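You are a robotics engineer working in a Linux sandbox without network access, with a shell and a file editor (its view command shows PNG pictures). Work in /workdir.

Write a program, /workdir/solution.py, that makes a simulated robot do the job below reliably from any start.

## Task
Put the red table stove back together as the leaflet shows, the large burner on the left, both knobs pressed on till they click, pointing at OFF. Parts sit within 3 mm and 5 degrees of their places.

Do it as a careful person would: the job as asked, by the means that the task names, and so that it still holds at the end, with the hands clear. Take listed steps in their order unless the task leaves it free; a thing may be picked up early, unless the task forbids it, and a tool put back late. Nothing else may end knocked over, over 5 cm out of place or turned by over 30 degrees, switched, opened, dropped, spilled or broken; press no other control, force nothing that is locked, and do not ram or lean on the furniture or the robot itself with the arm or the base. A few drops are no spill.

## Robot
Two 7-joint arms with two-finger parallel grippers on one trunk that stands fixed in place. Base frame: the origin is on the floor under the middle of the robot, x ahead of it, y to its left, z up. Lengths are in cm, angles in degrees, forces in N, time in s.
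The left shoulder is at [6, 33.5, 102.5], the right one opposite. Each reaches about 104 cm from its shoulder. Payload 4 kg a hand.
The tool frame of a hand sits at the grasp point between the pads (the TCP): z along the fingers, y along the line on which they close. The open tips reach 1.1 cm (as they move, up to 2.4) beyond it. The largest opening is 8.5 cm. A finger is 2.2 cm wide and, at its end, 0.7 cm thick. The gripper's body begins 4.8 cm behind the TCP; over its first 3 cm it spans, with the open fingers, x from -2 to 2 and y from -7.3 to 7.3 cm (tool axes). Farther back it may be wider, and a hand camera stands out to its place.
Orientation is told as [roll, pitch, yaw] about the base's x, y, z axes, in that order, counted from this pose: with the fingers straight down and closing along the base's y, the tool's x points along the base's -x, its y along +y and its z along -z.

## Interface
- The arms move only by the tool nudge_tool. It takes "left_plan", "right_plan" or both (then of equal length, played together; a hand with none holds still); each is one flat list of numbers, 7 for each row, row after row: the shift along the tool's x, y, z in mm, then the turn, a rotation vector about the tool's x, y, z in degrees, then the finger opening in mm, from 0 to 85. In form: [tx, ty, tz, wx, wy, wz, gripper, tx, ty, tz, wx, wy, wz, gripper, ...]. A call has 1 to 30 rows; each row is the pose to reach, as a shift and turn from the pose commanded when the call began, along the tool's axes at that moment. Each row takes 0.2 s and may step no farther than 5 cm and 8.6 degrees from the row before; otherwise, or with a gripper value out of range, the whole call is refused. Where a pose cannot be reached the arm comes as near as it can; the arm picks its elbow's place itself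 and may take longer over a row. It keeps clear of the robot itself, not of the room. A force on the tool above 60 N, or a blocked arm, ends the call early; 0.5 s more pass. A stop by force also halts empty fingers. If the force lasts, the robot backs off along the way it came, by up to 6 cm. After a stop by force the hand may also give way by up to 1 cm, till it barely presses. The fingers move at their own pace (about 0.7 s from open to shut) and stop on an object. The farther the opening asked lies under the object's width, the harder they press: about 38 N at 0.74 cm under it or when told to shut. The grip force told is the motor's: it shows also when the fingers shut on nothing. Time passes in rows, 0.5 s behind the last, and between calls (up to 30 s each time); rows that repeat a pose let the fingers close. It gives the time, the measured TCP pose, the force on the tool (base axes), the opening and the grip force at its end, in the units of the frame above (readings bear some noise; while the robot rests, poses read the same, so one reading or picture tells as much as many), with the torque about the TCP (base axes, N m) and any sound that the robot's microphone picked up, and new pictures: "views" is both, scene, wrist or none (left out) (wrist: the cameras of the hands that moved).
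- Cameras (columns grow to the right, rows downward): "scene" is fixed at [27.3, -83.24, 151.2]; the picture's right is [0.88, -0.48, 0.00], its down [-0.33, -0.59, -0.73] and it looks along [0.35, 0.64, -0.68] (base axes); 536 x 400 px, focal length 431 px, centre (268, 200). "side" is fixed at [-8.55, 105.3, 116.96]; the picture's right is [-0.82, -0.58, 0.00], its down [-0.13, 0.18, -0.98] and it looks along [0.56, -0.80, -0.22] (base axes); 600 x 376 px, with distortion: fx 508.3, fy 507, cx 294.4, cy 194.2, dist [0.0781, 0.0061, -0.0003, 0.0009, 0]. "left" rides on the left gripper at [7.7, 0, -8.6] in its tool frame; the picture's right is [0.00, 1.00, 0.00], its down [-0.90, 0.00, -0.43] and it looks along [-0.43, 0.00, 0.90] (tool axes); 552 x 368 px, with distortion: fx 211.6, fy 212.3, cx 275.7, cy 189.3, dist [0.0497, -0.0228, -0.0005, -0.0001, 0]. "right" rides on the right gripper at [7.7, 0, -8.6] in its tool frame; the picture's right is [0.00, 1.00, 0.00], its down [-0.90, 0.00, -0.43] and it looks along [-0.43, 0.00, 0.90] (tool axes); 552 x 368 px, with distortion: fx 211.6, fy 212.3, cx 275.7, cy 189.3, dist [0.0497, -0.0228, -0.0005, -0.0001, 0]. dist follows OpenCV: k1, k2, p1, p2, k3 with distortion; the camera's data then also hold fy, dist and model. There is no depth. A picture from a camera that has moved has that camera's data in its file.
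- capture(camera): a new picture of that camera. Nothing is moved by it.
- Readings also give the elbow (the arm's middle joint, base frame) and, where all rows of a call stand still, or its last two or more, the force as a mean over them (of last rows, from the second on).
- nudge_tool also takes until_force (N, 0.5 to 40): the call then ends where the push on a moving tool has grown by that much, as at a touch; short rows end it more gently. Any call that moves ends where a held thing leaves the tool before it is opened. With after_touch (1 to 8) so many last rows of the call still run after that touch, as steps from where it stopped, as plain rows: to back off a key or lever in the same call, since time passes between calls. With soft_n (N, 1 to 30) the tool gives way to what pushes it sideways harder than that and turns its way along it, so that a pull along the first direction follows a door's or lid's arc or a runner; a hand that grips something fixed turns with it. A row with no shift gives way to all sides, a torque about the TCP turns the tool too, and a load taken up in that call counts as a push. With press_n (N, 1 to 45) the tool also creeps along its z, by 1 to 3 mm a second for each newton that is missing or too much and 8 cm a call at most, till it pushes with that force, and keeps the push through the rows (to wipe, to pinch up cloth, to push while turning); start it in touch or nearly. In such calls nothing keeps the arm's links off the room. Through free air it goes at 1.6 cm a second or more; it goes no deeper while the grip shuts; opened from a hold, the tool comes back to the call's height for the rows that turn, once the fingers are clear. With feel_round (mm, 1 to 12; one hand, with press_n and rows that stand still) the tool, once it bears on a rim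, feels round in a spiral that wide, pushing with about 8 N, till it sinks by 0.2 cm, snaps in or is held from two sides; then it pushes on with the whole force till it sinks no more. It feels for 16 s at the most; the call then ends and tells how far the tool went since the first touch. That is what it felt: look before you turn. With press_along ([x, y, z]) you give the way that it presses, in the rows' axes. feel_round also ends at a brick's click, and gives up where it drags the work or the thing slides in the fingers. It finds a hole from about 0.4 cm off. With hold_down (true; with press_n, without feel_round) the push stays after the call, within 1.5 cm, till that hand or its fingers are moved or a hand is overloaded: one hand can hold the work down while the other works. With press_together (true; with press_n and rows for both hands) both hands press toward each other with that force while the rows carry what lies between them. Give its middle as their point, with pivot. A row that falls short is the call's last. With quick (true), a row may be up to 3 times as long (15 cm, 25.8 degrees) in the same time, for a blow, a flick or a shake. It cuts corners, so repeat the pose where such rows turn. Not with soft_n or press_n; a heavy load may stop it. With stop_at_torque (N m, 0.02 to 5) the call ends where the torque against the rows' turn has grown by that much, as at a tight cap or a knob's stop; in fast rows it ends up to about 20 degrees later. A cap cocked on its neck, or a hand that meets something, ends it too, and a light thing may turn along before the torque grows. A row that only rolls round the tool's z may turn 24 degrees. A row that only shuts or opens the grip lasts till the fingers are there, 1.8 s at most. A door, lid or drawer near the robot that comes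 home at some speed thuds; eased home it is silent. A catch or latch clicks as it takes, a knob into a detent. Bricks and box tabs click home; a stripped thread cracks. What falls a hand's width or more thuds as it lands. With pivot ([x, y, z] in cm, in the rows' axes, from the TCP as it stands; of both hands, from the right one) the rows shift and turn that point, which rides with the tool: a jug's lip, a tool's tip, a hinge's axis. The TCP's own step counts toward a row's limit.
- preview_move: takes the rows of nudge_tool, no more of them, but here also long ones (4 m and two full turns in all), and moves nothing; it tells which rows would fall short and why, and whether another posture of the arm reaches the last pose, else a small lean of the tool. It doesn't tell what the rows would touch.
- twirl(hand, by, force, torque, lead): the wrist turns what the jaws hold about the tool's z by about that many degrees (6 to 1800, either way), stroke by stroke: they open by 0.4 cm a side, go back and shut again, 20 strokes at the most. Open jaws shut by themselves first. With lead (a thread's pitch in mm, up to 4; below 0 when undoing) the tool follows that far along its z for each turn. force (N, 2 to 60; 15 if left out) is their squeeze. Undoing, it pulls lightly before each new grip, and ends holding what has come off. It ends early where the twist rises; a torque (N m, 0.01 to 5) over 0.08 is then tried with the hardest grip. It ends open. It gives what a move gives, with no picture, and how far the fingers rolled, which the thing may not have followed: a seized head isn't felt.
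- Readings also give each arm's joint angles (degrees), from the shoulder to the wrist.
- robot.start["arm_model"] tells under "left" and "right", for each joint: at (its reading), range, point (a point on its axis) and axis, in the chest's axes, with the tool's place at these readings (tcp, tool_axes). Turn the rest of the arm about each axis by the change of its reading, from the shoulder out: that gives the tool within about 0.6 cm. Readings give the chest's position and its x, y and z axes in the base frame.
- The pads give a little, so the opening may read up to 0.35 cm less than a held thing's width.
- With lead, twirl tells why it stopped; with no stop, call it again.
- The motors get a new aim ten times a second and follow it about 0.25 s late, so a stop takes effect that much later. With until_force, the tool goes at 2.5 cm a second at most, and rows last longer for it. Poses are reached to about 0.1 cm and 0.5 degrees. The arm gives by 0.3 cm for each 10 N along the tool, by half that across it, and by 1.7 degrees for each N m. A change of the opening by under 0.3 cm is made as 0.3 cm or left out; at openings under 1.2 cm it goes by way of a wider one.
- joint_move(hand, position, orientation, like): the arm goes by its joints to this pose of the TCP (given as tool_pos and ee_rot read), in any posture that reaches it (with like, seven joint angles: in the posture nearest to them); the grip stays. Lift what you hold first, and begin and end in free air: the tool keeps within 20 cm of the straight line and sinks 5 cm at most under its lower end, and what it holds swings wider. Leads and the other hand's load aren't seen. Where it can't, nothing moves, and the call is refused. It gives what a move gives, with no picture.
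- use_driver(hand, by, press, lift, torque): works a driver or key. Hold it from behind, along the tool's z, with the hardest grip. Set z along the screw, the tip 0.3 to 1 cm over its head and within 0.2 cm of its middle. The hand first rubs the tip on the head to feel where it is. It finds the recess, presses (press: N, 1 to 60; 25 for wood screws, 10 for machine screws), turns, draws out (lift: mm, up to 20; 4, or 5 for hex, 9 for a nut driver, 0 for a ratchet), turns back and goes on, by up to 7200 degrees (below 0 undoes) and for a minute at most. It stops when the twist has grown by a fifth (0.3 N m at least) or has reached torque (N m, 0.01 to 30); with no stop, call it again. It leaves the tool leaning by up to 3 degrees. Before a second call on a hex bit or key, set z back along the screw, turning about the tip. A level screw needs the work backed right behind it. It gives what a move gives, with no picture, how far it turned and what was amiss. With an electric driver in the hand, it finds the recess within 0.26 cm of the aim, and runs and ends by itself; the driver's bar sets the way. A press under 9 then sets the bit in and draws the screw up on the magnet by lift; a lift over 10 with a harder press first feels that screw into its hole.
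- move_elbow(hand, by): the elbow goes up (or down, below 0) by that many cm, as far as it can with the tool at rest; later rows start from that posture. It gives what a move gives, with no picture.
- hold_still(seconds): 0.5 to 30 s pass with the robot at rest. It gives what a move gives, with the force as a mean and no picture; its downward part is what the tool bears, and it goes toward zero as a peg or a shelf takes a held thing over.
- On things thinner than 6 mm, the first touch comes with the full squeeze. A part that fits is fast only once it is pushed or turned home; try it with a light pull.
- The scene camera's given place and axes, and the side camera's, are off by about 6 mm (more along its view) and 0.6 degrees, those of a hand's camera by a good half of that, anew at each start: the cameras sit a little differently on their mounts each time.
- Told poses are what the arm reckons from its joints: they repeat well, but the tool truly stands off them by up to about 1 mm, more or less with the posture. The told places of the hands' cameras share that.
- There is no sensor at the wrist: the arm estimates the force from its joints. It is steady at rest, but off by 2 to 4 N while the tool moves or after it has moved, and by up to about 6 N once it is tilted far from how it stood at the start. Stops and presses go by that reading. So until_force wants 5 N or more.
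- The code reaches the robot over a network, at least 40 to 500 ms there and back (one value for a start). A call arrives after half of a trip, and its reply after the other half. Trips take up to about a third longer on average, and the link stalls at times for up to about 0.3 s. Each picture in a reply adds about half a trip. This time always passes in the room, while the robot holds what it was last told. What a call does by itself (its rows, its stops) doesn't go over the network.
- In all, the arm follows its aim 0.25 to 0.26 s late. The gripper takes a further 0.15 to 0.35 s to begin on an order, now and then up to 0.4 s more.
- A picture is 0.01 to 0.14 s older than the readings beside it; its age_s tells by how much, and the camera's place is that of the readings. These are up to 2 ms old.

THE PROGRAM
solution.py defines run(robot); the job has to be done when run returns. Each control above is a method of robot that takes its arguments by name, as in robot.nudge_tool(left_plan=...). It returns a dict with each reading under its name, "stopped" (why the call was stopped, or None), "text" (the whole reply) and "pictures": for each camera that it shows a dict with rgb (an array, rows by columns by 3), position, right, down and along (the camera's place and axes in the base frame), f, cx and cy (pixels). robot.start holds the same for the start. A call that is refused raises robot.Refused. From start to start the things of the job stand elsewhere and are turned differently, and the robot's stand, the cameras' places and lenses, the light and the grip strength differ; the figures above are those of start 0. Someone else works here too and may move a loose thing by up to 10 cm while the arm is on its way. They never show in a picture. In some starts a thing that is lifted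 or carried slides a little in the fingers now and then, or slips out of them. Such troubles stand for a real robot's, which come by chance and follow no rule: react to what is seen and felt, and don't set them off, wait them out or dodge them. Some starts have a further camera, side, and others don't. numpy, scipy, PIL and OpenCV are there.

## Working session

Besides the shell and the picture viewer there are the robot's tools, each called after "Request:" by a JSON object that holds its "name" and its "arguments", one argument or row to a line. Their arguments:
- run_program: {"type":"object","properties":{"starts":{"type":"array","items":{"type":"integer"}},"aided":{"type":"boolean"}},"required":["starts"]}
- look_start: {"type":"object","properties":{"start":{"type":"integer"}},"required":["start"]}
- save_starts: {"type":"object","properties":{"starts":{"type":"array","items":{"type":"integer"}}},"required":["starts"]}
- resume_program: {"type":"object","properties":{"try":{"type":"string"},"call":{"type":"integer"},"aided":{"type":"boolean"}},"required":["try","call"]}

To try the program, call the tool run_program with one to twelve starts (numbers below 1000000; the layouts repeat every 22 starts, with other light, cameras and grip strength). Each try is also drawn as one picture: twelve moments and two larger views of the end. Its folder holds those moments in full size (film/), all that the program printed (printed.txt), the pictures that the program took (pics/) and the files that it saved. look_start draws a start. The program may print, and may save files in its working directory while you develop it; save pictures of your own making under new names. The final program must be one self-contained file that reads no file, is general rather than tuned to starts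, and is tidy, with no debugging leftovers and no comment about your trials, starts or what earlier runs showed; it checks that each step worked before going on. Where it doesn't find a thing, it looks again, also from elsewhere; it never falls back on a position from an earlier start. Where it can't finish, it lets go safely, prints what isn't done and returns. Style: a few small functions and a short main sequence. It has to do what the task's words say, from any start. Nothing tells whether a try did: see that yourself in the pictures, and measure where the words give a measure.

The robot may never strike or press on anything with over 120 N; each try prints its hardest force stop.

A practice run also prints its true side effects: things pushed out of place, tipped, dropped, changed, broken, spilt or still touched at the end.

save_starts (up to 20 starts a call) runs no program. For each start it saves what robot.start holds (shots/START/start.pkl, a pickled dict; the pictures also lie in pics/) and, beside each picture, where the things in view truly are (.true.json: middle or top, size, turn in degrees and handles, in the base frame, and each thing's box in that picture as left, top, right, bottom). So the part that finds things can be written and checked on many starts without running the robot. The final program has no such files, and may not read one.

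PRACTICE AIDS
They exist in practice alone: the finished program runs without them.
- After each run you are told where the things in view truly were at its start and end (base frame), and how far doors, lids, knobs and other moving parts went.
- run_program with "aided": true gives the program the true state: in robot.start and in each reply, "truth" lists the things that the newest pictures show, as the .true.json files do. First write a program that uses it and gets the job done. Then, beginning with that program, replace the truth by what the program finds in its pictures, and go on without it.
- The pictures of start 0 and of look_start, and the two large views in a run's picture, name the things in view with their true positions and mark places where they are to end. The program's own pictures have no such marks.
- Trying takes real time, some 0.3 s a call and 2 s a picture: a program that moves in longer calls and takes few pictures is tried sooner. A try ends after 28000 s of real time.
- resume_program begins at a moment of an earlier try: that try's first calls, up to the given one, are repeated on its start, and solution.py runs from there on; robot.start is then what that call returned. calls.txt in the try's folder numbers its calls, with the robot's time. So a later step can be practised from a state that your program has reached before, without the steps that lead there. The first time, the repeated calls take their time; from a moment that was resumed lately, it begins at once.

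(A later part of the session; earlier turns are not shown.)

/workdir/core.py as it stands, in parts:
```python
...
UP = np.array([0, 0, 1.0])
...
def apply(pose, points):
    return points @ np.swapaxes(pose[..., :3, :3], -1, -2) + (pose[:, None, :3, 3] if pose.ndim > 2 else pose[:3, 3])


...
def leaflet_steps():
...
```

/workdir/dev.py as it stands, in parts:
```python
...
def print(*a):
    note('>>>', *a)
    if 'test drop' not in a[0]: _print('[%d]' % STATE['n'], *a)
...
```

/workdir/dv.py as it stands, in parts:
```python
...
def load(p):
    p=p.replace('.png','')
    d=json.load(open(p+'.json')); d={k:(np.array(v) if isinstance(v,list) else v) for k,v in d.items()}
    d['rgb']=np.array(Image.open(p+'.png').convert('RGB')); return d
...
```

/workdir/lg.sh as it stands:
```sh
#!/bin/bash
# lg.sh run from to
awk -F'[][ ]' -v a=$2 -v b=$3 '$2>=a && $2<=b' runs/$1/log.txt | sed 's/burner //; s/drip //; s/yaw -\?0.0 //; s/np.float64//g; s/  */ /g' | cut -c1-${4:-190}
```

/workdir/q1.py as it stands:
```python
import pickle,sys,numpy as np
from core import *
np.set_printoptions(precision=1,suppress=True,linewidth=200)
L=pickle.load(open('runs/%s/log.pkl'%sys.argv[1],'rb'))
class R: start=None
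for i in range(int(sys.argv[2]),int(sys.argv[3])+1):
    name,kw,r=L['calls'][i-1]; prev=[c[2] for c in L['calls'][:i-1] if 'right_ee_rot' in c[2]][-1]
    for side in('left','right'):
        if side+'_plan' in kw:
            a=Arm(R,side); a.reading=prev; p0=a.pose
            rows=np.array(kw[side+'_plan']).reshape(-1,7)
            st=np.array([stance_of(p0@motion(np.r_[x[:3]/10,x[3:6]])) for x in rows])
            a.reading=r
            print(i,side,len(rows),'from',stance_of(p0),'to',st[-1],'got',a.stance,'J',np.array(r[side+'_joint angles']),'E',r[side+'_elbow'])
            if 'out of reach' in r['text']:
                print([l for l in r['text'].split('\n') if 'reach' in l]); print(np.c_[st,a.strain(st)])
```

Request:
{"name": "run_program", "arguments": {
  "starts": [4000,4001,4002,4003,1003,607,604,612,613,614,615],
  "aided": true
}}

```text
start 4000: the program ran to its end; ended at 727 s after 383 calls; force stops 0; side effects: none; picture: runs/031_start4000/film.png
truly, at the start (base frame, cm): large drip ring middle [64.6, 27.7, 74.6], turned -14.0 degrees; large burner cup middle [55.0, 7.4, 75.4], turned 95.0 degrees; large burner crown middle [57.7, -31.7, 74.8], turned -179.0 degrees; large burner cap middle [54.3, -9.6, 74.6], turned 99.0 degrees; large pan support middle [81.0, 23.2, 76.7], turned -8.0 degrees; stove knob bezel middle [62.2, 10.6, 74.4], turned 164.0 degrees; small drip ring middle [58.4, -58.5, 74.6], turned -170.0 degrees; small burner cup middle [58.6, -40.4, 75.4], turned -133.0 degrees; small burner crown middle [56.6, -0.9, 74.8], turned -89.0 degrees; small burner cap middle [54.5, -17.2, 74.6], turned 28.0 degrees; small pan support middle [75.3, -46.7, 76.7], turned -14.0 degrees; stove knob bezel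 middle [86.6, -59.7, 74.4], turned -127.0 degrees; black stove knob middle [77.3, 36.4, 75.2], turned 2.0 degrees; black stove knob middle [97.5, -41.7, 75.2], turned -137.0 degrees
truly, at the end (base frame, cm): large drip ring middle [76.8, -4.5, 80.6], turned -56.0 degrees; large burner cup middle [76.8, -4.5, 81.6], turned 81.0 degrees; large burner crown middle [76.9, -4.4, 83.1], turned 138.0 degrees; large burner cap middle [76.9, -4.4, 84.0], turned 92.0 degrees; large pan support middle [81.0, 23.2, 76.7], turned -8.0 degrees; stove knob bezel middle [62.2, 10.6, 74.4], turned 164.0 degrees; small drip ring middle [76.8, -25.5, 80.6], turned -141.0 degrees; small burner cup middle [76.9, -25.5, 81.6], turned -133.0 degrees; small burner crown middle [76.8, -25.5, 83.1], turned -144.0 degrees; small burner cap middle [76.8, -25.4, 84.0], turned 26.0 degrees; small pan support middle [75.3, -46.7, 76.7], turned -14.0 degrees; stove knob bezel middle [86.6, -59.7, 74.4], turned -127.0 degrees; black stove knob middle [77.3, 36.4, 75.2], turned 2.0 degrees; black stove knob middle [97.5, -41.7, 75.2], turned -137.0 degrees
[220] large burner cap: the large burner crown has come off; putting it back first
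[226] large burner crown: setting the large burner crown upright on the table first
[321] small burner cap: the small burner crown has come off; putting it back first
[383] The stove is together.

start 4001: the program ran to its end; ended at 824 s after 411 calls; force stops 0; side effects: none; picture: runs/031_start4001/film.png
truly, at the start (base frame, cm): large drip ring middle [63.9, 35.3, 74.6], turned 123.0 degrees; large burner cup middle [70.1, 19.2, 75.4], turned 139.0 degrees; large burner crown middle [57.5, -18.3, 74.8], turned -12.0 degrees; large burner cap middle [55.6, -9.7, 74.6], turned 96.0 degrees; large pan support middle [83.1, 19.7, 76.7], turned -162.0 degrees; stove knob bezel middle [82.4, 33.1, 74.4], turned 152.0 degrees; small drip ring middle [63.6, -57.7, 74.6], turned 97.0 degrees; small burner cup middle [53.2, -40.2, 75.4], turned -21.0 degrees; small burner crown middle [57.2, 7.3, 74.8], turned -82.0 degrees; small burner cap middle [55.3, -28.6, 74.6], turned -177.0 degrees; small pan support middle [81.4, -45.2, 76.7], turned -48.0 degrees; stove knob bezel middle [66.0, -40.0, 74.4], turned 128.0 degrees; black stove knob middle [58.0, 16.1, 75.2], turned 122.0 degrees; black stove knob middle [65.6, -47.3, 75.2], turned 80.0 degrees; red table stove middle [74.0, -10.0, 77.9], turned -90.0 degrees
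truly, at the end (base frame, cm): large drip ring middle [76.8, 0.4, 80.6], turned 79.0 degrees; large burner cup middle [76.9, 0.5, 81.6], turned 124.0 degrees; large burner crown middle [76.8, 0.5, 83.1], turned -28.0 degrees; large burner cap middle [76.8, 0.6, 84.0], turned 89.0 degrees; large pan support middle [76.8, 0.4, 83.0], turned 180.0 degrees; stove knob bezel middle [82.4, 33.1, 74.4], turned 152.0 degrees; small drip ring middle [76.9, -20.6, 80.6], turned 159.0 degrees; small burner cup middle [76.8, -20.6, 81.6], turned -7.0 degrees; small burner crown middle [76.7, -20.6, 83.1], turned -97.0 degrees; small burner cap middle [76.7, -20.5, 84.0], turned -155.0 degrees; small pan support middle [76.8, -20.5, 83.0], turned 0.0 degrees; stove knob bezel middle [66.0, -40.0, 74.4], turned 128.0 degrees; black stove knob middle [58.0, 16.1, 75.2], turned 122.0 degrees; black stove knob middle [65.6, -47.3, 75.2], turned 80.0 degrees
[264] large pan support: the large burner cap has come off; putting it back first
[352] small pan support: the small burner cap has come off; putting it back first
[411] The stove is together.

start 4002: the program ran to its end; ended at 1990 s after 682 calls; force stops 0; side effects: none; picture: runs/031_start4002/film.png
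truly, at the start (base frame, cm): large drip ring middle [59.7, 33.2, 74.6], turned -92.0 degrees; large burner cup middle [55.1, 18.0, 75.4], turned -5.0 degrees; large burner crown middle [56.9, -17.3, 74.8], turned -73.0 degrees; large burner cap middle [55.1, -1.4, 74.6], turned 161.0 degrees; large pan support middle [81.0, 30.2, 76.7], turned 104.0 degrees; stove knob bezel middle [64.4, 20.4, 74.4], turned -59.0 degrees; small drip ring middle [56.5, -47.7, 74.6], turned -59.0 degrees; small burner cup middle [51.9, -26.8, 75.4], turned -19.0 degrees; small burner crown middle [56.0, 8.4, 74.8], turned 99.0 degrees; small burner cap middle [53.4, -9.4, 74.6], turned -103.0 degrees; small pan support middle [82.1, -34.7, 76.7], turned 73.0 degrees; stove knob bezel middle [59.4, -31.1, 74.4], turned 23.0 degrees; black stove knob middle [75.4, 41.9, 75.2], turned 96.0 degrees; black stove knob middle [68.8, -51.4, 75.2], turned -149.0 degrees
truly, at the end (base frame, cm): large drip ring middle [76.9, 5.5, 80.6], turned -105.0 degrees; large burner cup middle [76.7, 5.4, 81.6], turned -3.0 degrees; large burner crown middle [76.8, 5.5, 83.1], turned -101.0 degrees; large burner cap middle [76.8, 5.6, 84.0], turned 107.0 degrees; large pan support middle [81.0, 30.2, 76.7], turned 104.0 degrees; stove knob bezel middle [64.4, 20.4, 74.4], turned -59.0 degrees; small drip ring middle [76.9, -15.6, 80.6], turned -33.0 degrees; small burner cup middle [76.8, -15.5, 81.6], turned -21.0 degrees; small burner crown middle [74.1, -22.8, 81.0], turned 64.0 degrees; small burner cap middle [76.4, -15.4, 83.0], turned -128.0 degrees; small pan support middle [82.1, -34.7, 76.7], turned 73.0 degrees; stove knob bezel middle [59.4, -31.1, 74.4], turned 23.0 degrees; black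 stove knob middle [75.4, 41.9, 75.2], turned 96.0 degrees; black stove knob middle [68.8, -51.4, 75.2], turned -149.0 degrees
[244] large burner cap: the large burner crown has come off; putting it back first
[256] large burner crown: setting the large burner cap upright on the table first
[382] small burner cap: the small burner crown has come off; putting it back first
[388] small burner crown: setting the small burner cap upright on the table first
[395] small burner crown: stopped in row 3 (right hand): the held thing left the tool; the commanded pose is now the measured one; looking again
[405] small burner crown: the small burner cup has come off; putting it back first
[447] small burner cup: it was not found; looking again
[489] small burner cup: it was not found; looking again
[501] small burner cup: setting the small burner cup upright on the table first
[505] small burner cup: the fingers did not get it; looking again
[550] small burner cup: it was not found; looking again
[592] small burner cup: it was not found; looking again
[634] small burner cup: setting the small burner cup upright on the table first
[637] small burner cup: the fingers did not get it; looking again
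[681] small burner cup: it was not found; looking again
[681] Stopping: the small burner cup could not be put on
[682] Not done: small burner cup, small burner crown, small burner cap, large pan support, small pan support, left bezel, right bezel, left knob, right knob

start 4003: the program ran to its end; ended at 1192 s after 554 calls; force stops 1, the hardest at 60 N; side effects: none; picture: runs/031_start4003/film.png
truly, at the start (base frame, cm): large drip ring middle [57.9, 44.7, 74.6], turned 80.0 degrees; large burner cup middle [54.7, 17.1, 75.4], turned 140.0 degrees; large burner crown middle [51.8, -20.0, 74.8], turned 53.0 degrees; large burner cap middle [53.9, 0.2, 74.6], turned -93.0 degrees; large pan support middle [80.4, 27.3, 76.7], turned -110.0 degrees; stove knob bezel middle [64.7, 25.0, 74.4], turned -161.0 degrees; small drip ring middle [66.8, -55.9, 74.6], turned -32.0 degrees; small burner cup middle [61.7, -35.4, 75.4], turned -109.0 degrees; small burner crown middle [56.1, 7.4, 74.8], turned 7.0 degrees; small burner cap middle [56.2, -7.6, 74.6], turned -90.0 degrees; small pan support middle [78.0, -36.6, 76.7], turned 165.0 degrees; stove knob bezel middle [88.7, -48.7, 74.4], turned 24.0 degrees; black stove knob middle [56.0, 27.0, 75.2], turned 49.0 degrees; black stove knob middle [56.4, -42.8, 75.2], turned 133.0 degrees
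truly, at the end (base frame, cm): large drip ring middle [76.7, 5.4, 80.6], turned 37.0 degrees; large burner cup middle [76.8, 5.4, 81.6], turned 141.0 degrees; large burner crown middle [76.8, 5.4, 83.1], turned 69.0 degrees; large burner cap middle [76.7, 5.5, 84.0], turned -81.0 degrees; large pan support middle [76.8, 5.4, 83.0], turned -90.0 degrees; stove knob bezel middle [64.7, 25.0, 74.4], turned -161.0 degrees; small drip ring middle [76.8, -15.5, 80.6], turned -1.0 degrees; small burner cup middle [76.9, -15.5, 81.6], turned -94.0 degrees; small burner crown middle [76.8, -15.5, 83.1], turned -22.0 degrees; small burner cap middle [76.8, -15.5, 84.0], turned -101.0 degrees; small pan support middle [76.8, -15.5, 83.0], turned -90.0 degrees; stove knob bezel middle [88.7, -48.7, 74.4], turned 24.0 degrees; black stove knob middle [56.0, 27.0, 75.2], turned 49.0 degrees; black stove knob middle [56.4, -42.8, 75.2], turned 133.0 degrees
[292] large pan support: the large burner cap has come off; putting it back first
[304] large burner cap: setting the large pan support upright on the table first
[314] large burner cap: the hand does not get there; looking again
[331] large burner cap: it slipped out of the fingers; looking again
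[387] large pan support: stopped in row 4 (left hand): the force on the tool passed its limit at 60 N (the readings are from after the stop); the commanded pose is now the measured one; looking again
[466] small pan support: the small burner cap has come off; putting it back first
[478] small burner cap: setting the small pan support upright on the table first
[554] The stove is together.

start 1003: the program ran to its end; ended at 677 s after 327 calls; force stops 0; side effects: none; picture: runs/031_start1003/film.png
truly, at the start (base frame, cm): large drip ring middle [54.9, 41.9, 74.6], turned -131.0 degrees; large burner cup middle [60.1, 21.1, 75.4], turned 95.0 degrees; large burner crown middle [55.3, -18.2, 74.8], turned 34.0 degrees; large burner cap middle [52.6, -0.2, 74.6], turned 19.0 degrees; large pan support middle [81.1, 23.7, 76.7], turned 174.0 degrees; stove knob bezel middle [73.5, 37.8, 74.4], turned 72.0 degrees; small drip ring middle [57.9, -50.9, 74.6], turned 93.0 degrees; small burner cup middle [66.2, -30.4, 75.4], turned 86.0 degrees; small burner crown middle [56.2, 10.4, 74.8], turned 169.0 degrees; small burner cap middle [54.6, -8.9, 74.6], turned 32.0 degrees; small pan support middle [78.6, -34.7, 76.7], turned -120.0 degrees; stove knob bezel middle [57.5, -39.5, 74.4], turned 73.0 degrees; black stove knob middle [69.9, 22.8, 75.2], turned -133.0 degrees; black stove knob middle [69.8, -48.0, 75.2], turned 146.0 degrees; red table stove middle [74.0, -5.0, 77.9], turned -90.0 degrees
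truly, at the end (base frame, cm): large drip ring middle [54.9, 41.9, 74.6], turned -131.0 degrees; large burner cup middle [76.9, 5.4, 81.6], turned 94.0 degrees; large burner crown middle [76.9, 5.5, 83.1], turned 49.0 degrees; large burner cap middle [76.9, 5.5, 84.0], turned -54.0 degrees; large pan support middle [81.1, 23.7, 76.7], turned 174.0 degrees; stove knob bezel middle [73.5, 37.8, 74.4], turned 72.0 degrees; small drip ring middle [57.9, -50.9, 74.6], turned 93.0 degrees; small burner cup middle [76.8, -15.5, 81.6], turned -169.0 degrees; small burner crown middle [76.9, -15.5, 83.1], turned 139.0 degrees; small burner cap middle [76.8, -15.5, 84.0], turned 96.0 degrees; small pan support middle [78.6, -34.7, 76.7], turned -120.0 degrees; stove knob bezel middle [57.5, -39.5, 74.4], turned 73.0 degrees; black stove knob middle [69.9, 22.8, 75.2], turned -133.0 degrees; black stove knob middle [69.8, -48.0, 75.2], turned 146.0 degrees
[159] large burner cap: setting the large burner cap upright on the table first
[255] small burner cap: setting the small burner cap upright on the table first
[327] The stove is together.

start 607: the program ran to its end; ended at 763 s after 410 calls; force stops 0; side effects: none; picture: runs/031_start607/film.png
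truly, at the start (base frame, cm): large drip ring middle [54.9, 41.9, 74.6], turned -131.0 degrees; large burner cup middle [60.1, 21.1, 75.4], turned 95.0 degrees; large burner crown middle [55.3, -18.2, 74.8], turned 34.0 degrees; large burner cap middle [52.6, -0.1, 74.6], turned 19.0 degrees; large pan support middle [81.0, 23.8, 76.7], turned 174.0 degrees; stove knob bezel middle [73.5, 37.8, 74.4], turned 72.0 degrees; small drip ring middle [57.9, -50.8, 74.6], turned 93.0 degrees; small burner cup middle [66.2, -30.4, 75.4], turned 86.0 degrees; small burner crown middle [56.2, 10.4, 74.8], turned 169.0 degrees; small burner cap middle [54.6, -8.9, 74.6], turned 32.0 degrees; small pan support middle [78.6, -34.7, 76.7], turned -120.0 degrees; stove knob bezel middle [57.6, -39.5, 74.4], turned 73.0 degrees; black stove knob middle [69.9, 22.9, 75.2], turned -133.0 degrees; black stove knob middle [69.8, -48.0, 75.2], turned 146.0 degrees
truly, at the end (base frame, cm): large drip ring middle [76.7, 5.5, 80.6], turned -177.0 degrees; large burner cup middle [76.8, 5.6, 81.6], turned 95.0 degrees; large burner crown middle [76.8, 5.6, 83.1], turned 49.0 degrees; large burner cap middle [76.9, 5.7, 84.0], turned 20.0 degrees; large pan support middle [76.8, 5.5, 83.0], turned 180.0 degrees; stove knob bezel middle [65.7, -1.0, 80.4], turned 72.0 degrees; small drip ring middle [76.8, -15.6, 80.6], turned 139.0 degrees; small burner cup middle [76.8, -15.5, 81.6], turned 56.0 degrees; small burner crown middle [76.8, -15.5, 83.1], turned 153.0 degrees; small burner cap middle [76.8, -15.5, 84.0], turned 57.0 degrees; small pan support middle [76.8, -15.5, 83.0], turned -90.0 degrees; stove knob bezel middle [65.7, -8.9, 80.4], turned 88.0 degrees; black stove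 knob middle [65.7, -1.0, 82.1], turned -90.0 degrees; black stove knob middle [65.7, -9.0, 82.1], turned -90.0 degrees
[225] small burner cap: the fingers did not get it; looking again
[410] The stove is together.

start 604: the program ran to its end; ended at 1131 s after 544 calls; force stops 0; side effects: none; picture: runs/031_start604/film.png
truly, at the start (base frame, cm): large drip ring middle [59.6, 39.0, 74.6], turned -82.0 degrees; large burner cup middle [54.8, 22.6, 75.4], turned 138.0 degrees; large burner crown middle [53.7, -12.1, 74.8], turned -80.0 degrees; large burner cap middle [53.9, 4.1, 74.6], turned -83.0 degrees; large pan support middle [77.6, 36.2, 76.7], turned 179.0 degrees; stove knob bezel middle [73.1, 51.7, 74.4], turned 0.0 degrees; small drip ring middle [59.4, -41.4, 74.6], turned 88.0 degrees; small burner cup middle [63.1, -28.3, 75.4], turned -145.0 degrees; small burner crown middle [52.2, 14.6, 74.8], turned -87.0 degrees; small burner cap middle [57.1, -3.2, 74.6], turned -85.0 degrees; small pan support middle [89.9, -36.7, 76.7], turned 14.0 degrees; stove knob bezel middle [85.1, -25.1, 74.4], turned -36.0 degrees; black stove knob middle [62.1, 53.8, 75.2], turned -64.0 degrees; black stove knob middle [78.0, -35.3, 75.2], turned 117.0 degrees; red table stove middle [74.0, 0.0, 77.9], turned -90.0 degrees
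truly, at the end (base frame, cm): large drip ring middle [76.9, 10.4, 80.6], turned -96.0 degrees; large burner cup middle [76.9, 10.5, 81.6], turned 137.0 degrees; large burner crown middle [76.9, 10.5, 83.1], turned -50.0 degrees; large burner cap middle [76.8, 10.5, 84.0], turned -69.0 degrees; large pan support middle [76.9, 10.4, 83.0], turned 180.0 degrees; stove knob bezel middle [65.7, 4.0, 80.4], turned -15.0 degrees; small drip ring middle [76.9, -10.5, 80.6], turned 103.0 degrees; small burner cup middle [76.8, -10.5, 81.6], turned -152.0 degrees; small burner crown middle [76.8, -10.5, 83.1], turned -116.0 degrees; small burner cap middle [76.8, -10.4, 84.0], turned 79.0 degrees; small pan support middle [76.8, -10.5, 83.0], turned 90.0 degrees; stove knob bezel middle [65.7, -3.9, 80.4], turned -96.0 degrees; black stove knob middle [65.7, 4.0, 82.1], turned -90.0 degrees; black stove knob middle [65.7, -4.0, 82.1], turned -90.0 degrees
[125] small burner cup: it slipped out of the fingers; looking again
[133] small burner cup: setting the small burner cup upright on the table first
[144] small burner cup: stopped in row 6 (right hand): the arm was blocked; the commanded pose is now the measured one; looking again
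[164] small burner cup: it slipped out of the fingers; looking again
[178] small burner cup: setting the small burner cup upright on the table first
[308] small burner cap: it slipped out of the fingers; looking again
[316] small burner cap: setting the small burner cap upright on the table first
[352] small burner cap: it slipped out of the fingers; looking again
[544] The stove is together.

start 612: the program ran to its end; ended at 889 s after 398 calls; force stops 0; side effects: none; picture: runs/031_start612/film.png
truly, at the start (base frame, cm): large drip ring middle [64.6, 27.7, 74.6], turned -14.0 degrees; large burner cup middle [55.0, 7.4, 75.4], turned 95.0 degrees; large burner crown middle [57.7, -31.7, 74.8], turned -179.0 degrees; large burner cap middle [54.3, -9.6, 74.6], turned 99.0 degrees; large pan support middle [81.0, 23.2, 76.7], turned -8.0 degrees; stove knob bezel middle [62.2, 10.6, 74.4], turned 164.0 degrees; small drip ring middle [58.4, -58.5, 74.6], turned -170.0 degrees; small burner cup middle [58.6, -40.4, 75.4], turned -133.0 degrees; small burner crown middle [56.6, -0.9, 74.8], turned -89.0 degrees; small burner cap middle [54.5, -17.2, 74.6], turned 28.0 degrees; small pan support middle [75.3, -46.7, 76.7], turned -14.0 degrees; stove knob bezel middle [86.6, -59.7, 74.4], turned -127.0 degrees; black stove knob middle [77.3, 36.4, 75.2], turned 2.0 degrees; black stove knob middle [97.5, -41.7, 75.2], turned -137.0 degrees
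truly, at the end (base frame, cm): large drip ring middle [76.9, -4.6, 80.6], turned -56.0 degrees; large burner cup middle [76.8, -4.6, 81.6], turned 80.0 degrees; large burner crown middle [76.7, -4.6, 83.1], turned -164.0 degrees; large burner cap middle [76.7, -4.6, 84.0], turned 98.0 degrees; large pan support middle [76.9, -4.6, 83.0], turned 0.0 degrees; stove knob bezel middle [65.7, -11.0, 80.4], turned -151.0 degrees; small drip ring middle [76.8, -25.6, 80.6], turned -144.0 degrees; small burner cup middle [76.8, -25.5, 81.6], turned -133.0 degrees; small burner crown middle [76.8, -25.5, 83.1], turned -104.0 degrees; small burner cap middle [76.8, -25.5, 84.0], turned 27.0 degrees; small pan support middle [76.9, -25.6, 83.0], turned 0.0 degrees; stove knob bezel middle [65.6, -19.0, 80.4], turned -111.0 degrees; black stove knob middle [65.7, -11.0, 82.1], turned -90.0 degrees; black stove knob middle [65.7, -19.0, 82.1], turned -90.0 degrees
[398] The stove is together.

start 613: the program ran to its end; ended at 761 s after 422 calls; force stops 0; side effects: none; picture: runs/031_start613/film.png
truly, at the start (base frame, cm): large drip ring middle [63.9, 35.3, 74.6], turned 123.0 degrees; large burner cup middle [70.1, 19.2, 75.4], turned 139.0 degrees; large burner crown middle [57.5, -18.3, 74.8], turned -12.0 degrees; large burner cap middle [55.6, -9.7, 74.6], turned 96.0 degrees; large pan support middle [83.1, 19.7, 76.7], turned -162.0 degrees; stove knob bezel middle [82.4, 33.1, 74.4], turned 152.0 degrees; small drip ring middle [63.6, -57.7, 74.6], turned 97.0 degrees; small burner cup middle [53.2, -40.2, 75.4], turned -21.0 degrees; small burner crown middle [57.2, 7.3, 74.8], turned -82.0 degrees; small burner cap middle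 [55.3, -28.6, 74.6], turned -177.0 degrees; small pan support middle [81.4, -45.2, 76.7], turned -48.0 degrees; stove knob bezel middle [66.0, -40.0, 74.4], turned 128.0 degrees; black stove knob middle [58.0, 16.1, 75.2], turned 122.0 degrees; black stove knob middle [65.6, -47.3, 75.2], turned 80.0 degrees; red table stove middle [74.0, -10.0, 77.9], turned -90.0 degrees
truly, at the end (base frame, cm): large drip ring middle [76.9, 0.4, 80.6], turned 78.0 degrees; large burner cup middle [76.9, 0.5, 81.6], turned 124.0 degrees; large burner crown middle [76.9, 0.6, 83.1], turned -27.0 degrees; large burner cap middle [76.9, 0.6, 84.0], turned 96.0 degrees; large pan support middle [77.0, 0.4, 83.0], turned -180.0 degrees; stove knob bezel middle [65.7, -6.0, 80.4], turned 152.0 degrees; small drip ring middle [76.9, -20.6, 80.6], turned 160.0 degrees; small burner cup middle [76.8, -20.6, 81.6], turned -6.0 degrees; small burner crown middle [76.8, -20.6, 83.1], turned -97.0 degrees; small burner cap middle [76.7, -20.6, 84.0], turned -157.0 degrees; small pan support middle [76.9, -20.6, 83.0], turned 0.0 degrees; stove knob bezel middle [65.7, -14.0, 80.4], turned 173.0 degrees; black stove knob middle [65.7, -6.0, 82.1], turned -90.0 degrees; black stove knob middle [65.7, -14.0, 82.1], turned -90.0 degrees
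[375] right knob: it is not where it was; looking again
[422] The stove is together.

start 614: the program ran to its end; ended at 819 s after 421 calls; force stops 0; side effects: none; picture: runs/031_start614/film.png
truly, at the start (base frame, cm): large drip ring middle [59.7, 33.2, 74.6], turned -92.0 degrees; large burner cup middle [55.1, 18.0, 75.4], turned -5.0 degrees; large burner crown middle [56.9, -17.3, 74.8], turned -73.0 degrees; large burner cap middle [55.1, -1.4, 74.6], turned 161.0 degrees; large pan support middle [81.0, 30.2, 76.7], turned 104.0 degrees; stove knob bezel middle [64.4, 20.4, 74.4], turned -59.0 degrees; small drip ring middle [56.5, -47.7, 74.6], turned -59.0 degrees; small burner cup middle [51.9, -26.8, 75.4], turned -19.0 degrees; small burner crown middle [56.0, 8.4, 74.8], turned 99.0 degrees; small burner cap middle [53.4, -9.4, 74.6], turned -103.0 degrees; small pan support middle [82.1, -34.7, 76.7], turned 73.0 degrees; stove knob bezel middle [59.4, -31.1, 74.4], turned 23.0 degrees; black stove knob middle [75.4, 41.9, 75.2], turned 96.0 degrees; black stove knob middle [68.8, -51.4, 75.2], turned -149.0 degrees
truly, at the end (base frame, cm): large drip ring middle [76.9, 5.5, 80.6], turned -106.0 degrees; large burner cup middle [76.8, 5.4, 81.6], turned -3.0 degrees; large burner crown middle [76.8, 5.3, 83.1], turned -73.0 degrees; large burner cap middle [76.7, 5.2, 84.0], turned 165.0 degrees; large pan support middle [76.9, 5.5, 83.0], turned 90.0 degrees; stove knob bezel middle [65.7, -0.9, 80.4], turned 0.0 degrees; small drip ring middle [76.8, -15.5, 80.6], turned -30.0 degrees; small burner cup middle [76.9, -15.5, 81.6], turned -19.0 degrees; small burner crown middle [76.8, -15.5, 83.1],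 turned 69.0 degrees; small burner cap middle [76.8, -15.5, 84.0], turned -118.0 degrees; small pan support middle [76.9, -15.5, 83.0], turned 90.0 degrees; stove knob bezel middle [65.7, -9.0, 80.4], turned -7.0 degrees; black stove knob middle [65.7, -1.0, 82.1], turned -90.0 degrees; black stove knob middle [65.7, -9.0, 82.1], turned -90.0 degrees
[322] right bezel: it slipped out of the fingers; looking again
[421] The stove is together.

start 615: the program ran to its end; ended at 914 s after 420 calls; force stops 0; side effects: none; picture: runs/031_start615/film.png
truly, at the start (base frame, cm): large drip ring middle [57.9, 44.7, 74.6], turned 80.0 degrees; large burner cup middle [54.7, 17.1, 75.4], turned 140.0 degrees; large burner crown middle [51.8, -20.0, 74.8], turned 53.0 degrees; large burner cap middle [53.9, 0.2, 74.6], turned -93.0 degrees; large pan support middle [80.4, 27.3, 76.7], turned -110.0 degrees; stove knob bezel middle [64.7, 25.0, 74.4], turned -161.0 degrees; small drip ring middle [66.8, -55.9, 74.6], turned -32.0 degrees; small burner cup middle [61.7, -35.4, 75.4], turned -109.0 degrees; small burner crown middle [56.1, 7.4, 74.8], turned 7.0 degrees; small burner cap middle [56.2, -7.6, 74.6], turned -90.0 degrees; small pan support middle [78.0, -36.6, 76.7], turned 165.0 degrees; stove knob bezel middle [88.7, -48.7, 74.4], turned 24.0 degrees; black stove knob middle [56.0, 27.0, 75.2], turned 49.0 degrees; black stove knob middle [56.4, -42.8, 75.2], turned 133.0 degrees; red table stove middle [74.0, -5.0, 77.9], turned -90.0 degrees
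truly, at the end (base frame, cm): large drip ring middle [76.8, 5.4, 80.6], turned 34.0 degrees; large burner cup middle [76.8, 5.6, 81.6], turned 145.0 degrees; large burner crown middle [76.8, 5.6, 83.1], turned 73.0 degrees; large burner cap middle [76.8, 5.6, 84.0], turned -91.0 degrees; large pan support middle [76.9, 5.4, 83.0], turned -180.0 degrees; stove knob bezel middle [65.7, -1.0, 80.4], turned -162.0 degrees; small drip ring middle [76.9, -15.6, 80.6], turned 0.0 degrees; small burner cup middle [76.9, -15.5, 81.6], turned -95.0 degrees; small burner crown middle [76.9, -15.6, 83.1], turned -24.0 degrees; small burner cap middle [76.8, -15.5, 84.0], turned -106.0 degrees; small pan support middle [76.7, -15.6, 83.0], turned -180.0 degrees; stove knob bezel middle [65.7, -9.0, 80.4], turned 54.0 degrees; black stove knob middle [65.7, -1.0, 82.1], turned -90.0 degrees; black stove knob middle [65.7, -9.0, 82.1], turned -90.0 degrees
[420] The stove is together.
```

```bash
cd /workdir; grep -E "calib|large.*(cup|crown|cap|ring)|large seat|aim " runs/031_start614/log.txt | sed 's/burner //; s/drip //; s/yaw -\?0.0 //; s/  */ /g' | cut -c1-150 | head -56
```

```text
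[7 22s] fit find_stove large seat v4 sc 0.78 sh 1.00 col 0.9 mv [-0.16 -0.17 0. ] 
[17 40s] calib left [-0.34 -0.09 0.07 0.45 -0.05 -0.12] [73.95 -5.08 80.01] 0.10 [0.92 0.9 0.94]
[28 63s] calib right [ 0.11 -0.09 -0.56 0.17 -0.02 0.03] [73.93 -5.01 80.02] 0.14 [1.27 1.28 1.35]
[46 94s] PLAN large ring cost 1 left tilt 15 h 0->-15 roll -18 1.3s
[49 110s] fit aim_at large seat v23 sc 0.69 sh 0.93 col 0.9 mv [ 0.08 -0.07 0. ] 
[49 110s] aim [ 0.08 -0.07 0. ]
[51 114s] fit measure_part large ring v24 sc 0.72 sh 1.00 col 1.0 mv [-0.02 -0.03 0. ] err [-0.08 -0.08 0.02] lean 0.0/0 
[57 124s] fit in_hand large ring v25 sc 0.70 sh 0.98 col 0.9 mv [ 0.13 -0.09 -0. ] err [ 0.01 -0.07 0.01] lean 0.5/0 
[59 131s] fit in_hand large ring v26 sc 0.78 sh 1.00 col 0.9 mv [ 0.11 -0.11 0.04] err [-0.06 -0.12 0.04] lean 0.4/0 
[61 133s] fit in_hand large ring v27 sc 0.69 sh 0.94 col 0.9 mv [ 0.13 -0.13 -0.06] err [-0.02 -0.1 -0.09] lean 0.5/0 
[62 133s] fit in_hand large ring v28 sc 0.67 sh 0.92 col 0.9 mv [ 0.14 -0.13 -0.02] err [-0.01 -0.1 -0.05] lean 0.4/0 
[64 137s] fit in_hand large ring v29 sc 0.58 sh 0.88 col 0.9 mv [ 0.14 -0.07 -0.02] err [-0.03 -0.05 0.01] lean 0.1/0 
[70 146s] fit is_home large ring v30 sc 0.64 sh 0.86 col 1.0 mv [ 0.05 0.04 -0.05] err [-0.06 -0.04 -0.03] lean 0.0/0 
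[73 154s] aim [ 0.03 -0.03 0. ]
[94 191s] PLAN large cup cost 1 left tilt 15 h -15->-15 roll 0 0.6s
[97 199s] fit aim_at large seat v40 sc 0.62 sh 0.89 col 0.9 mv [ 0.08 -0.08 0. ] 
[97 199s] aim [ 0.08 -0.08 0. ]
[99 202s] fit measure_part large cup v41 sc 0.72 sh 0.99 col 1.0 mv [-0.05 0. 0. ] err [ 0.03 -0.05 0.02] lean 0.0/0 
[104 210s] fit in_hand large cup v42 sc 0.50 sh 0.87 col 0.9 mv [ 0.02 -0.03 -0.05] err [ 0. -0.06 -0.05] lean 0.3/0 
[106 216s] fit in_hand large cup v43 sc 0.47 sh 0.70 col 0.9 mv [-0.02 0.01 -0.04] err [-0.09 -0.09 -0.05] lean 0.4/0 
[108 218s] fit in_hand large cup v44 sc 0.39 sh 0.74 col 0.9 mv [ 0.01 0.02 -0.04] err [ 0.03 -0.09 -0.04] lean 0.5/0 
[110 221s] fit in_hand large cup v45 sc 0.45 sh 0.80 col 0.9 mv [-0.04 0.03 -0.06] err [-0. 0.02 0. ] lean 0.2/1 
[116 230s] fit is_home large cup v46 sc 0.51 sh 0.86 col 1.0 mv [ 0.02 -0.01 -0.11] err [ 0. 0.01 -0.09] lean 0.0/0 
[119 237s] aim [ 0.02 -0.03 0. ]
[139 269s] PLAN large crown cost 2 left tilt 15 h -30->-30 roll 0 0.6s
[142 277s] fit aim_at large cup v56 sc 0.43 sh 0.81 col 1.0 mv [ 0.07 -0.06 0. ] err [-0.03 0.03 0.02] lean 0.0/0 
[142 277s] aim [ 0.08 -0.07 0. ]
[144 281s] fit measure_part large crown v57 sc 0.51 sh 0.88 col 1.0 mv [-0.07 -0.08 0. ] err [-0.02 -0.03 0.07] lean 0.0/0 
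[149 290s] fit in_hand large crown v58 sc 0.42 sh 0.77 col 1.0 mv [-0. -0.04 -0.04] err [-0.03 -0.02 0.01] lean 0.3/0 
[151 297s] fit in_hand large crown v59 sc 0.46 sh 0.77 col 1.0 mv [ 0.02 -0.05 0.06] err [ 0.05 -0.02 0.1 ] lean 2.4/0 
[154 301s] fit in_hand large crown v60 sc 0.41 sh 0.79 col 1.0 mv [ 0. -0.03 0.01] err [-0.02 -0.04 -0.03] lean 1.5/2 
[157 305s] fit in_hand large crown v61 sc 0.44 sh 0.76 col 1.0 mv [ 0.02 -0.07 0.04] err [ 0.06 -0.09 0.01] lean 1.2/1 
[163 313s] fit is_home large crown v62 sc 0.50 sh 0.79 col 1.0 mv [ 0.01 -0.01 -0.01] err [-0.01 -0.08 0.05] lean 0.0/0 
[166 322s] aim [ 0.05 -0.01 0. ]
[186 356s] PLAN large cap cost 4 left tilt 20 h -30->-30 roll 0 0.8s
[189 364s] fit aim_at large crown v72 sc 0.37 sh 0.69 col 1.0 mv [ 0.05 -0.03 0. ] err [-0.05 -0.04 0.07] lean 0.0/0 
[189 364s] aim [ 0.06 -0.05 0. ]
[191 367s] fit measure_part large cap v73 sc 0.73 sh 1.00 col 1.0 mv [-0. -0.06 0. ] err [ 0.02 -0.01 0.02] lean 0.0/0 
[197 377s] fit in_hand large cap v74 sc 0.63 sh 0.97 col 1.0 mv [-0.04 -0.08 -0.05] err [-0.07 -0.06 -0.07] lean 0.6/0 
[199 383s] fit in_hand large cap v75 sc 0.54 sh 0.97 col 1.0 mv [ 0. -0.1 0. ] err [-0.03 -0.08 -0.06] lean 1.2/0 
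[201 385s] fit in_hand large cap v76 sc 0.64 sh 0.97 col 1.0 mv [ 0.17 -0.14 0.19] err [ 0.21 -0.14 0.22] lean 2.1/1 
[203 387s] fit in_hand large cap v77 sc 0.63 sh 0.97 col 1.0 mv [ 0. -0.11 -0.02] err [-0.01 -0.02 -0.08] lean 3.0/3 
[206 391s] fit in_hand large cap v78 sc 0.62 sh 0.97 col 1.0 mv [ 0.14 -0.14 0.17] err [ 0.22 -0.15 0.22] lean 3.0/0 
[210 412s] fit in_hand large cap v79 sc 0.58 sh 0.92 col 1.0 mv [ 0.02 -0.11 0.04] err [ 0. -0.05 0. ] lean 2.7/1 
[216 421s] fit is_home large cap v80 sc 0.59 sh 0.95 col 1.0 mv [-0.03 -0.26 -0.06] err [ 0.03 -0.01 -0.04] lean 0.0/0 
[219 429s] aim [0.04 0.02 0. ]
[244 471s] aim [ 0.1 -0.04 0. ]
[266 512s] aim [ 0.02 -0.03 0. ]
[289 553s] aim [-0.01 -0.03 0. ]
[313 598s] aim [-0.03 0.01 0. ]
[335 650s] aim [0.01 0.01 0. ]
[370 722s] aim [ 0.04 -0.07 0. ]
[393 765s] aim [0.02 0.03 0. ]
```

```bash
cd /workdir && ./lg.sh 031_start604 125 165 170; python3 q1.py 031_start604 140 145; echo; ./lg.sh 031_start4003 376 389 170;  python3 q1.py 031_start4003 383 387; echo; ./lg.sh 031_start4002 382 405 170
```

```text
[125 239s] text {} ['stopped in row 9 (right hand): the held thing left the tool; the commanded pose is now the meas']
[125 239s] >>> small cup: it slipped out of the fingers; looking again
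[133 249s] search 18s small cup D err [-0.1 -0.15 0.11] lean 45.0/42 [ 65.9 -25.05 75.71]
[133 249s] >>> small cup: setting the small burner cup upright on the table first
[133 249s] PLAN small cup cost 135 right tilt 69 h 19->19 roll 0 2.9s
[139 281s] fit in_hand small cup v53 sc 0.48 sh 0.83 col 0.8 mv [-0.01 -0.06 -0.07] err [-0.12 -0.11 0.01] lean 44.0/42 
[144 296s] text {} ['the right upper arm leant on something, up to 20 N', 'stops so far: 1', 'stopped in row 6 (right hand): the arm was blocked; the commanded pose is no
[144 296s] >>> small cup: stopped in row 6 (right hand): the arm was blocked; the commanded pose is now the measured one; looking again
[145 298s] text {} ['the right upper arm leant on something, up to 4 N', 'stops so far: 1']
[146 300s] text {} ['the right upper arm leant on something, up to 7 N', 'stops so far: 1']
[147 304s] text {} ['stops so far: 1']
[149 306s] text {} ['stops so far: 1']
[151 308s] text {} ['stops so far: 1']
[152 308s] search 17s small cup D err [-0.01 -0.11 0.02] lean 0.0/0 [ 55.19 -26.91 75.42]
[152 308s] PLAN small cup cost 5 right tilt 15 h 46->15 roll 0 0.7s
[153 328s] text {} ['stops so far: 1']
[154 328s] fit aim_at small seat v57 sc 0.74 sh 0.97 col 0.9 mv [ 0.04 -0.01 0. ] 
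[154 328s] aim [-0.01 0.01 0. ]
[155 331s] text {} ['stops so far: 1']
[156 331s] fit measure_part small cup v58 sc 0.74 sh 0.99 col 1.0 mv [ 0.01 -0. 0. ] err [-0.01 -0.11 0.02] lean 0.0/0 
[157 334s] text {} ['stops so far: 1']
[158 335s] text {} ['stops so far: 1']
[159 336s] text {} ['stops so far: 1']
[160 339s] text {'until_force': 10} ['stops so far: 1']
[161 341s] text {} ['stops so far: 1']
[162 343s] text {} ['stops so far: 1']
[163 343s] fit in_hand small cup v59 sc 0.41 sh 0.77 col 0.8 mv [-0.06 0.03 0.02] err [ 0.05 -0.07 0.03] lean 0.5/0 
[164 346s] text {} ['stops so far: 1', 'stopped in row 9 (right hand): the held thing left the tool; the commanded pose is now the meas']
[164 346s] >>> small cup: it slipped out of the fingers; looking again
[165 348s] text {} ['stops so far: 1']
140 right 28 from [ 65.6 -25.5  78.5  14.9  25.1   9.9] to [ 55.7 -26.4  78.6 100.   56.1  -0.3] got [ 55.8 -26.3  78.6  99.9  56.3  -0.1] J [-47.7  85.7 -67.5  76.2  18.6  65.9  99.7] E [33.5, -64.6, 106.18]
141 right 12 from [ 55.8 -26.3  78.6  99.9  56.3  -0.1] to [ 55.5 -27.9  76.7 100.   56.1  -0.3] got [ 55.4 -27.9  76.7 100.   56.1  -0.6] J [-49.   87.3 -66.6  75.3  19.7  66.5 102. ] E [32.9, -65.3, 104.99]
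142 right 3 from [ 55.4 -27.9  76.7 100.   56.1  -0.6] to [ 55.4 -27.9  76.7 100.   56.1  -0.6] got [ 55.4 -27.9  76.7 100.   56.1  -0.6] J [-49.   87.3 -66.6  75.3  19.7  66.5 102. ] E [32.9, -65.3, 104.99]
143 right 6 from [ 55.4 -27.9  76.7 100.   56.1  -0.6] to [ 55.4 -27.9  79.2 100.   56.1  -0.6] got [ 55.4 -27.9  79.2 100.   56.1  -0.6] J [-49.3  85.  -67.6  76.1  18.4  67.4 100.7] E [32.61, -65.41, 106.81]
144 right 21 from [ 55.4 -27.9  79.2 100.   56.1  -0.6] to [ 56.  -46.1 104.  -10.   20.    0. ] got [ 55.5 -30.   82.5  86.   51.5   0.1] J [-56.4  76.1 -66.5  89.   16.6  52.7  90.4] E [27.7, -67.41, 113.2]
145 right 3 from [ 55.5 -30.   82.5  86.   51.5   0.1] to [ 55.5 -30.   82.5  86.   51.5   0.1] got [ 55.6 -30.   82.5  86.   51.5   0.1] J [-56.4  76.1 -66.5  89.   16.6  52.7  90.4] E [27.69, -67.39, 113.1]

[378 803s] search 10s large pan support D err [ 0.02 -0.02 0.06] yaw 0.3 lean 0.0/0 [60.82 43.98 76.76]
[382 819s] fit is_home large cap v130 sc 0.54 sh 0.89 col 0.9 mv [-0.05 0.03 -0.01] err [ 0.01 -0.02 -0. ] lean 0.0/0 
[382 819s] PLAN large pan support cost 7 left tilt 15 h -30->-45 roll 0 0.2s
[384 822s] fit aim_at rim v132 sc 0.78 sh 1.00 col 0.9 mv [ 0.02 -0.11 0. ] 
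[384 822s] aim [-0.06 -0.01 0. ]
[386 826s] fit measure_part large pan support v133 sc 0.56 sh 0.93 col 0.9 mv [0.06 0.02 0. ] err [0.08 0. 0.06] yaw 0.4 lean 0.0/0 
[387 828s] text {} ['stops so far: 1, the hardest at 60 N', 'stopped in row 4 (left hand): the force on the tool passed its limit at 60 N (the readings are ']
[387 828s] >>> large pan support: stopped in row 4 (left hand): the force on the tool passed its limit at 60 N (the readings are from after the stop); the commanded pose 
[388 830s] text {} ['stops so far: 1, the hardest at 60 N']
[389 832s] text {} ['stops so far: 1, the hardest at 60 N']
383 left 7 from [ 72.8  11.8  89.4 -21.6  20.1  -0.1] to [ 73.    9.2  86.4 -45.1  15.    0. ] got [ 73.    9.3  86.4 -45.1  15.1   0.1] J [  7.6  56.7 -22.5  54.6  14.2  57.6  20.7] E [40.8, 29.0, 125.79]
385 left 14 from [ 73.    9.3  86.4 -45.1  15.1   0.1] to [ 56.3  46.6  84.7 -29.7  15.    0. ] got [ 56.2  46.5  84.8 -29.8  15.1   0.3] J [-40.2  38.7 -28.   98.9  10.2  35.9  41.4] E [25.49, 50.31, 135.49]
387 left 4 from [ 56.2  46.5  84.8 -29.8  15.1   0.3] to [ 55.9  46.8  81.7 -29.6  15.    0. ] got [ 55.9  46.8  82.  -29.5  14.7  -0.2] J [-39.6  41.4 -26.6 100.3  11.   32.3  41.1] E [26.9, 51.09, 134.2]

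[382 864s] fit is_home small crown v137 sc 0.09 sh 0.48 col 0.0 mv [-0.04 -0.21 -0.98] err [2.72 6.95 1.17] lean 0.0/9 NONE
[382 864s] >>> small cap: the small burner crown has come off; putting it back first
[388 872s] search 19s small crown D err [ 0.06 -0.07 0.05] lean 10.8/9 [ 74.16 -22.87 81.05]
[388 872s] >>> small crown: setting the small burner cap upright on the table first
[388 872s] PLAN small cap cost 4 right tilt 13 h -5->10 roll 0 1.9s
[390 895s] fit measure_part small cap v142 sc 0.72 sh 1.00 col 0.8 mv [-0.03 -0.01 0. ] err [ 0.05 -0.08 -0.04] lean 4.8/0 
[395 906s] text {} ['stopped in row 3 (right hand): the held thing left the tool; the commanded pose is now the meas']
[395 906s] >>> small crown: stopped in row 3 (right hand): the held thing left the tool; the commanded pose is now the measured one; looking again
[401 916s] fit is_home small cup v143 sc 0.16 sh 0.58 col 0.6 mv [0.16 0.03 0.62] err [0.21 0. 0.62] lean 0.1/0 NONE
[405 921s] fit is_home small cup v145 sc 0.14 sh 0.51 col 0.4 mv [-0.02 0.18 0.91] err [0.04 0.16 0.92] lean 0.0/0 NONE
[405 921s] >>> small crown: the small burner cup has come off; putting it back first
```

```bash
cd /workdir && cat > q11.py <<'EOF'
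import pickle,glob,numpy as np,collections,re
from core import *
np.set_printoptions(precision=2,suppress=True,linewidth=200)
KINDS={k.name:k for k in dict.fromkeys(s.kind for s in leaflet_steps())}
E=collections.defaultdict(list); FR=collections.defaultdict(list)
for d in sorted(glob.glob('runs/02[3489]_*')+glob.glob('runs/03[1-9]_*')):
    try: L=pickle.load(open(d+'/log.pkl','rb'))
    except Exception as e: continue
    if len(L['calls'])<L['views'][-1]['call']: continue
    feels=[i+1 for i,c in enumerate(L['calls']) if 'feel_round' in c[1]]
    last=0
    for f in L['fits']:
        if f['name'] not in KINDS or not f['ok']: continue
        k=KINDS[f['name']]; v=L['views'][f['views'][-1]]; mid=apply(f['pose'],UP*k.height/2); key=k.name.split()[-1]
        c=[t for t in v['truth'] if k.name in t['name'] and not(k.name=='knob' and 'bezel' in t['name'])]
        if not c: continue
        t=min(c,key=lambda t:norm(t['centre']-mid)); err=mid-t['centre']
        if f['who']=='in_hand' and t['tilt']<10: E[key].append(np.r_[norm(err[:2]),err[2],(f['pose']-f['guess'])[2,3],(f['pose']-f['guess'])[2,3]-err[2]])
        if f['who']=='is_home':
            g=f['guess'][:2,3]; off=(2.8,0) if key not in('knob','bezel') else(-8.3,0); nom=np.array([round(g[0]-off[0])+off[0],round(g[1]*2)/2])
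            n=[i for i in feels if last<i<=v['call']]; last=v['call']
            FR[key].append((len(n),norm(np.array(t['centre'][:2])-nom),norm(f['pose'][:2,3]-g),d[5:],v['call'],[l for i in n for l in L['calls'][i-1][2]['text'].split('\n') if 'felt' in l or 'feel' in l or 'touch' in l]))
for k,v in E.items():
    a=np.array(v); print(k,len(a),'xy err',np.percentile(a[:,0],[50,90,97,100]),'z err',np.percentile(a[:,1],[1,10,50,90,99]),'true dz',np.percentile(a[:,3],[1,10,50,90,99,100]), 'P(mvz>.12)=%.2f'%np.mean(a[:,2]>.12), 'xy err there',np.median(a[a[:,2]>.12,0]) if (a[:,2]>.12).any() else '')
for k,v in FR.items():
    print(k,len(v),'felt',sum(x[0]>0 for x in v),'true off: plain',np.percentile([x[1] for x in v if not x[0]],[50,90,100]),'felt',np.array([x[1] for x in v if x[0]]),'seen',np.array([x[2] for x in v if x[0]]))
for x in FR['cap']+FR['crown']:
    if x[0]: print(x[3:5],[l[:170] for l in x[5]])
EOF
python3 q11.py
```

```text
ring 402 xy err [0.1  0.16 0.21 0.38] z err [-0.19 -0.09 -0.02  0.05  0.11] true dz [-1.06 -0.73 -0.04  0.15  0.26  0.31] P(mvz>.12)=0.10 xy err there 0.09317778340393357
cup 394 xy err [0.08 0.15 0.18 0.23] z err [-0.12 -0.06  0.    0.06  0.11] true dz [-0.08 -0.05 -0.01  0.05  0.23  0.48] P(mvz>.12)=0.01 xy err there 0.15022211725852774
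crown 392 xy err [0.08 0.15 0.18 0.25] z err [-0.06 -0.03  0.02  0.08  0.14] true dz [-0.09 -0.05  0.01  0.05  0.09  0.12] P(mvz>.12)=0.01 xy err there 0.08750666057847713
cap 405 xy err [0.09 0.16 0.19 0.27] z err [-0.11 -0.07 -0.02  0.07  0.19] true dz [-0.14 -0.06 -0.01  0.04  0.09  0.16] P(mvz>.12)=0.02 xy err there 0.15150611339044004
support 370 xy err [0.08 0.15 0.2  0.29] z err [-0.02  0.03  0.08  0.23  0.4 ] true dz [-0.73 -0.09 -0.01  0.05  0.11  0.23] P(mvz>.12)=0.24 xy err there 0.08924847054988347
bezel 336 xy err [0.09 0.16 0.19 0.3 ] z err [-0.14 -0.08 -0.02  0.06  0.12] true dz [-0.1  -0.05 -0.01  0.04  0.09  0.14] P(mvz>.12)=0.01 xy err there 0.1306439232273135
knob 362 xy err [0.08 0.15 0.19 0.24] z err [-0.16 -0.06  0.01  0.06  0.45] true dz [-0.47 -0.06 -0.01  0.04  0.14  0.27] P(mvz>.12)=0.00 xy err there 
ring 86 felt 0 true off: plain [0.1  0.14 0.14] felt [] seen []
cup 97 felt 1 true off: plain [0.1  0.12 0.14] felt [0.14] seen [0.1]
crown 105 felt 0 true off: plain [0.1  0.14 0.22] felt [] seen []
cap 93 felt 2 true off: plain [0.1  0.14 0.22] felt [0.32 0.1 ] seen [0.26 0.15]
support 79 felt 0 true off: plain [0.1  0.2  0.32] felt [] seen []
bezel 78 felt 0 true off: plain [0.1  0.1  0.14] felt [] seen []
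knob 71 felt 2 true off: plain [0. 0. 0.] felt [0. 0.] seen [0.06 0.1 ]
('031_start614', 216) ['the left tool went since the first touch: [0.02, -0.36, -0.05]']
('031_start615', 218) ['the left tool went since the first touch: [-0.04, 0.12, -0.01]']
```

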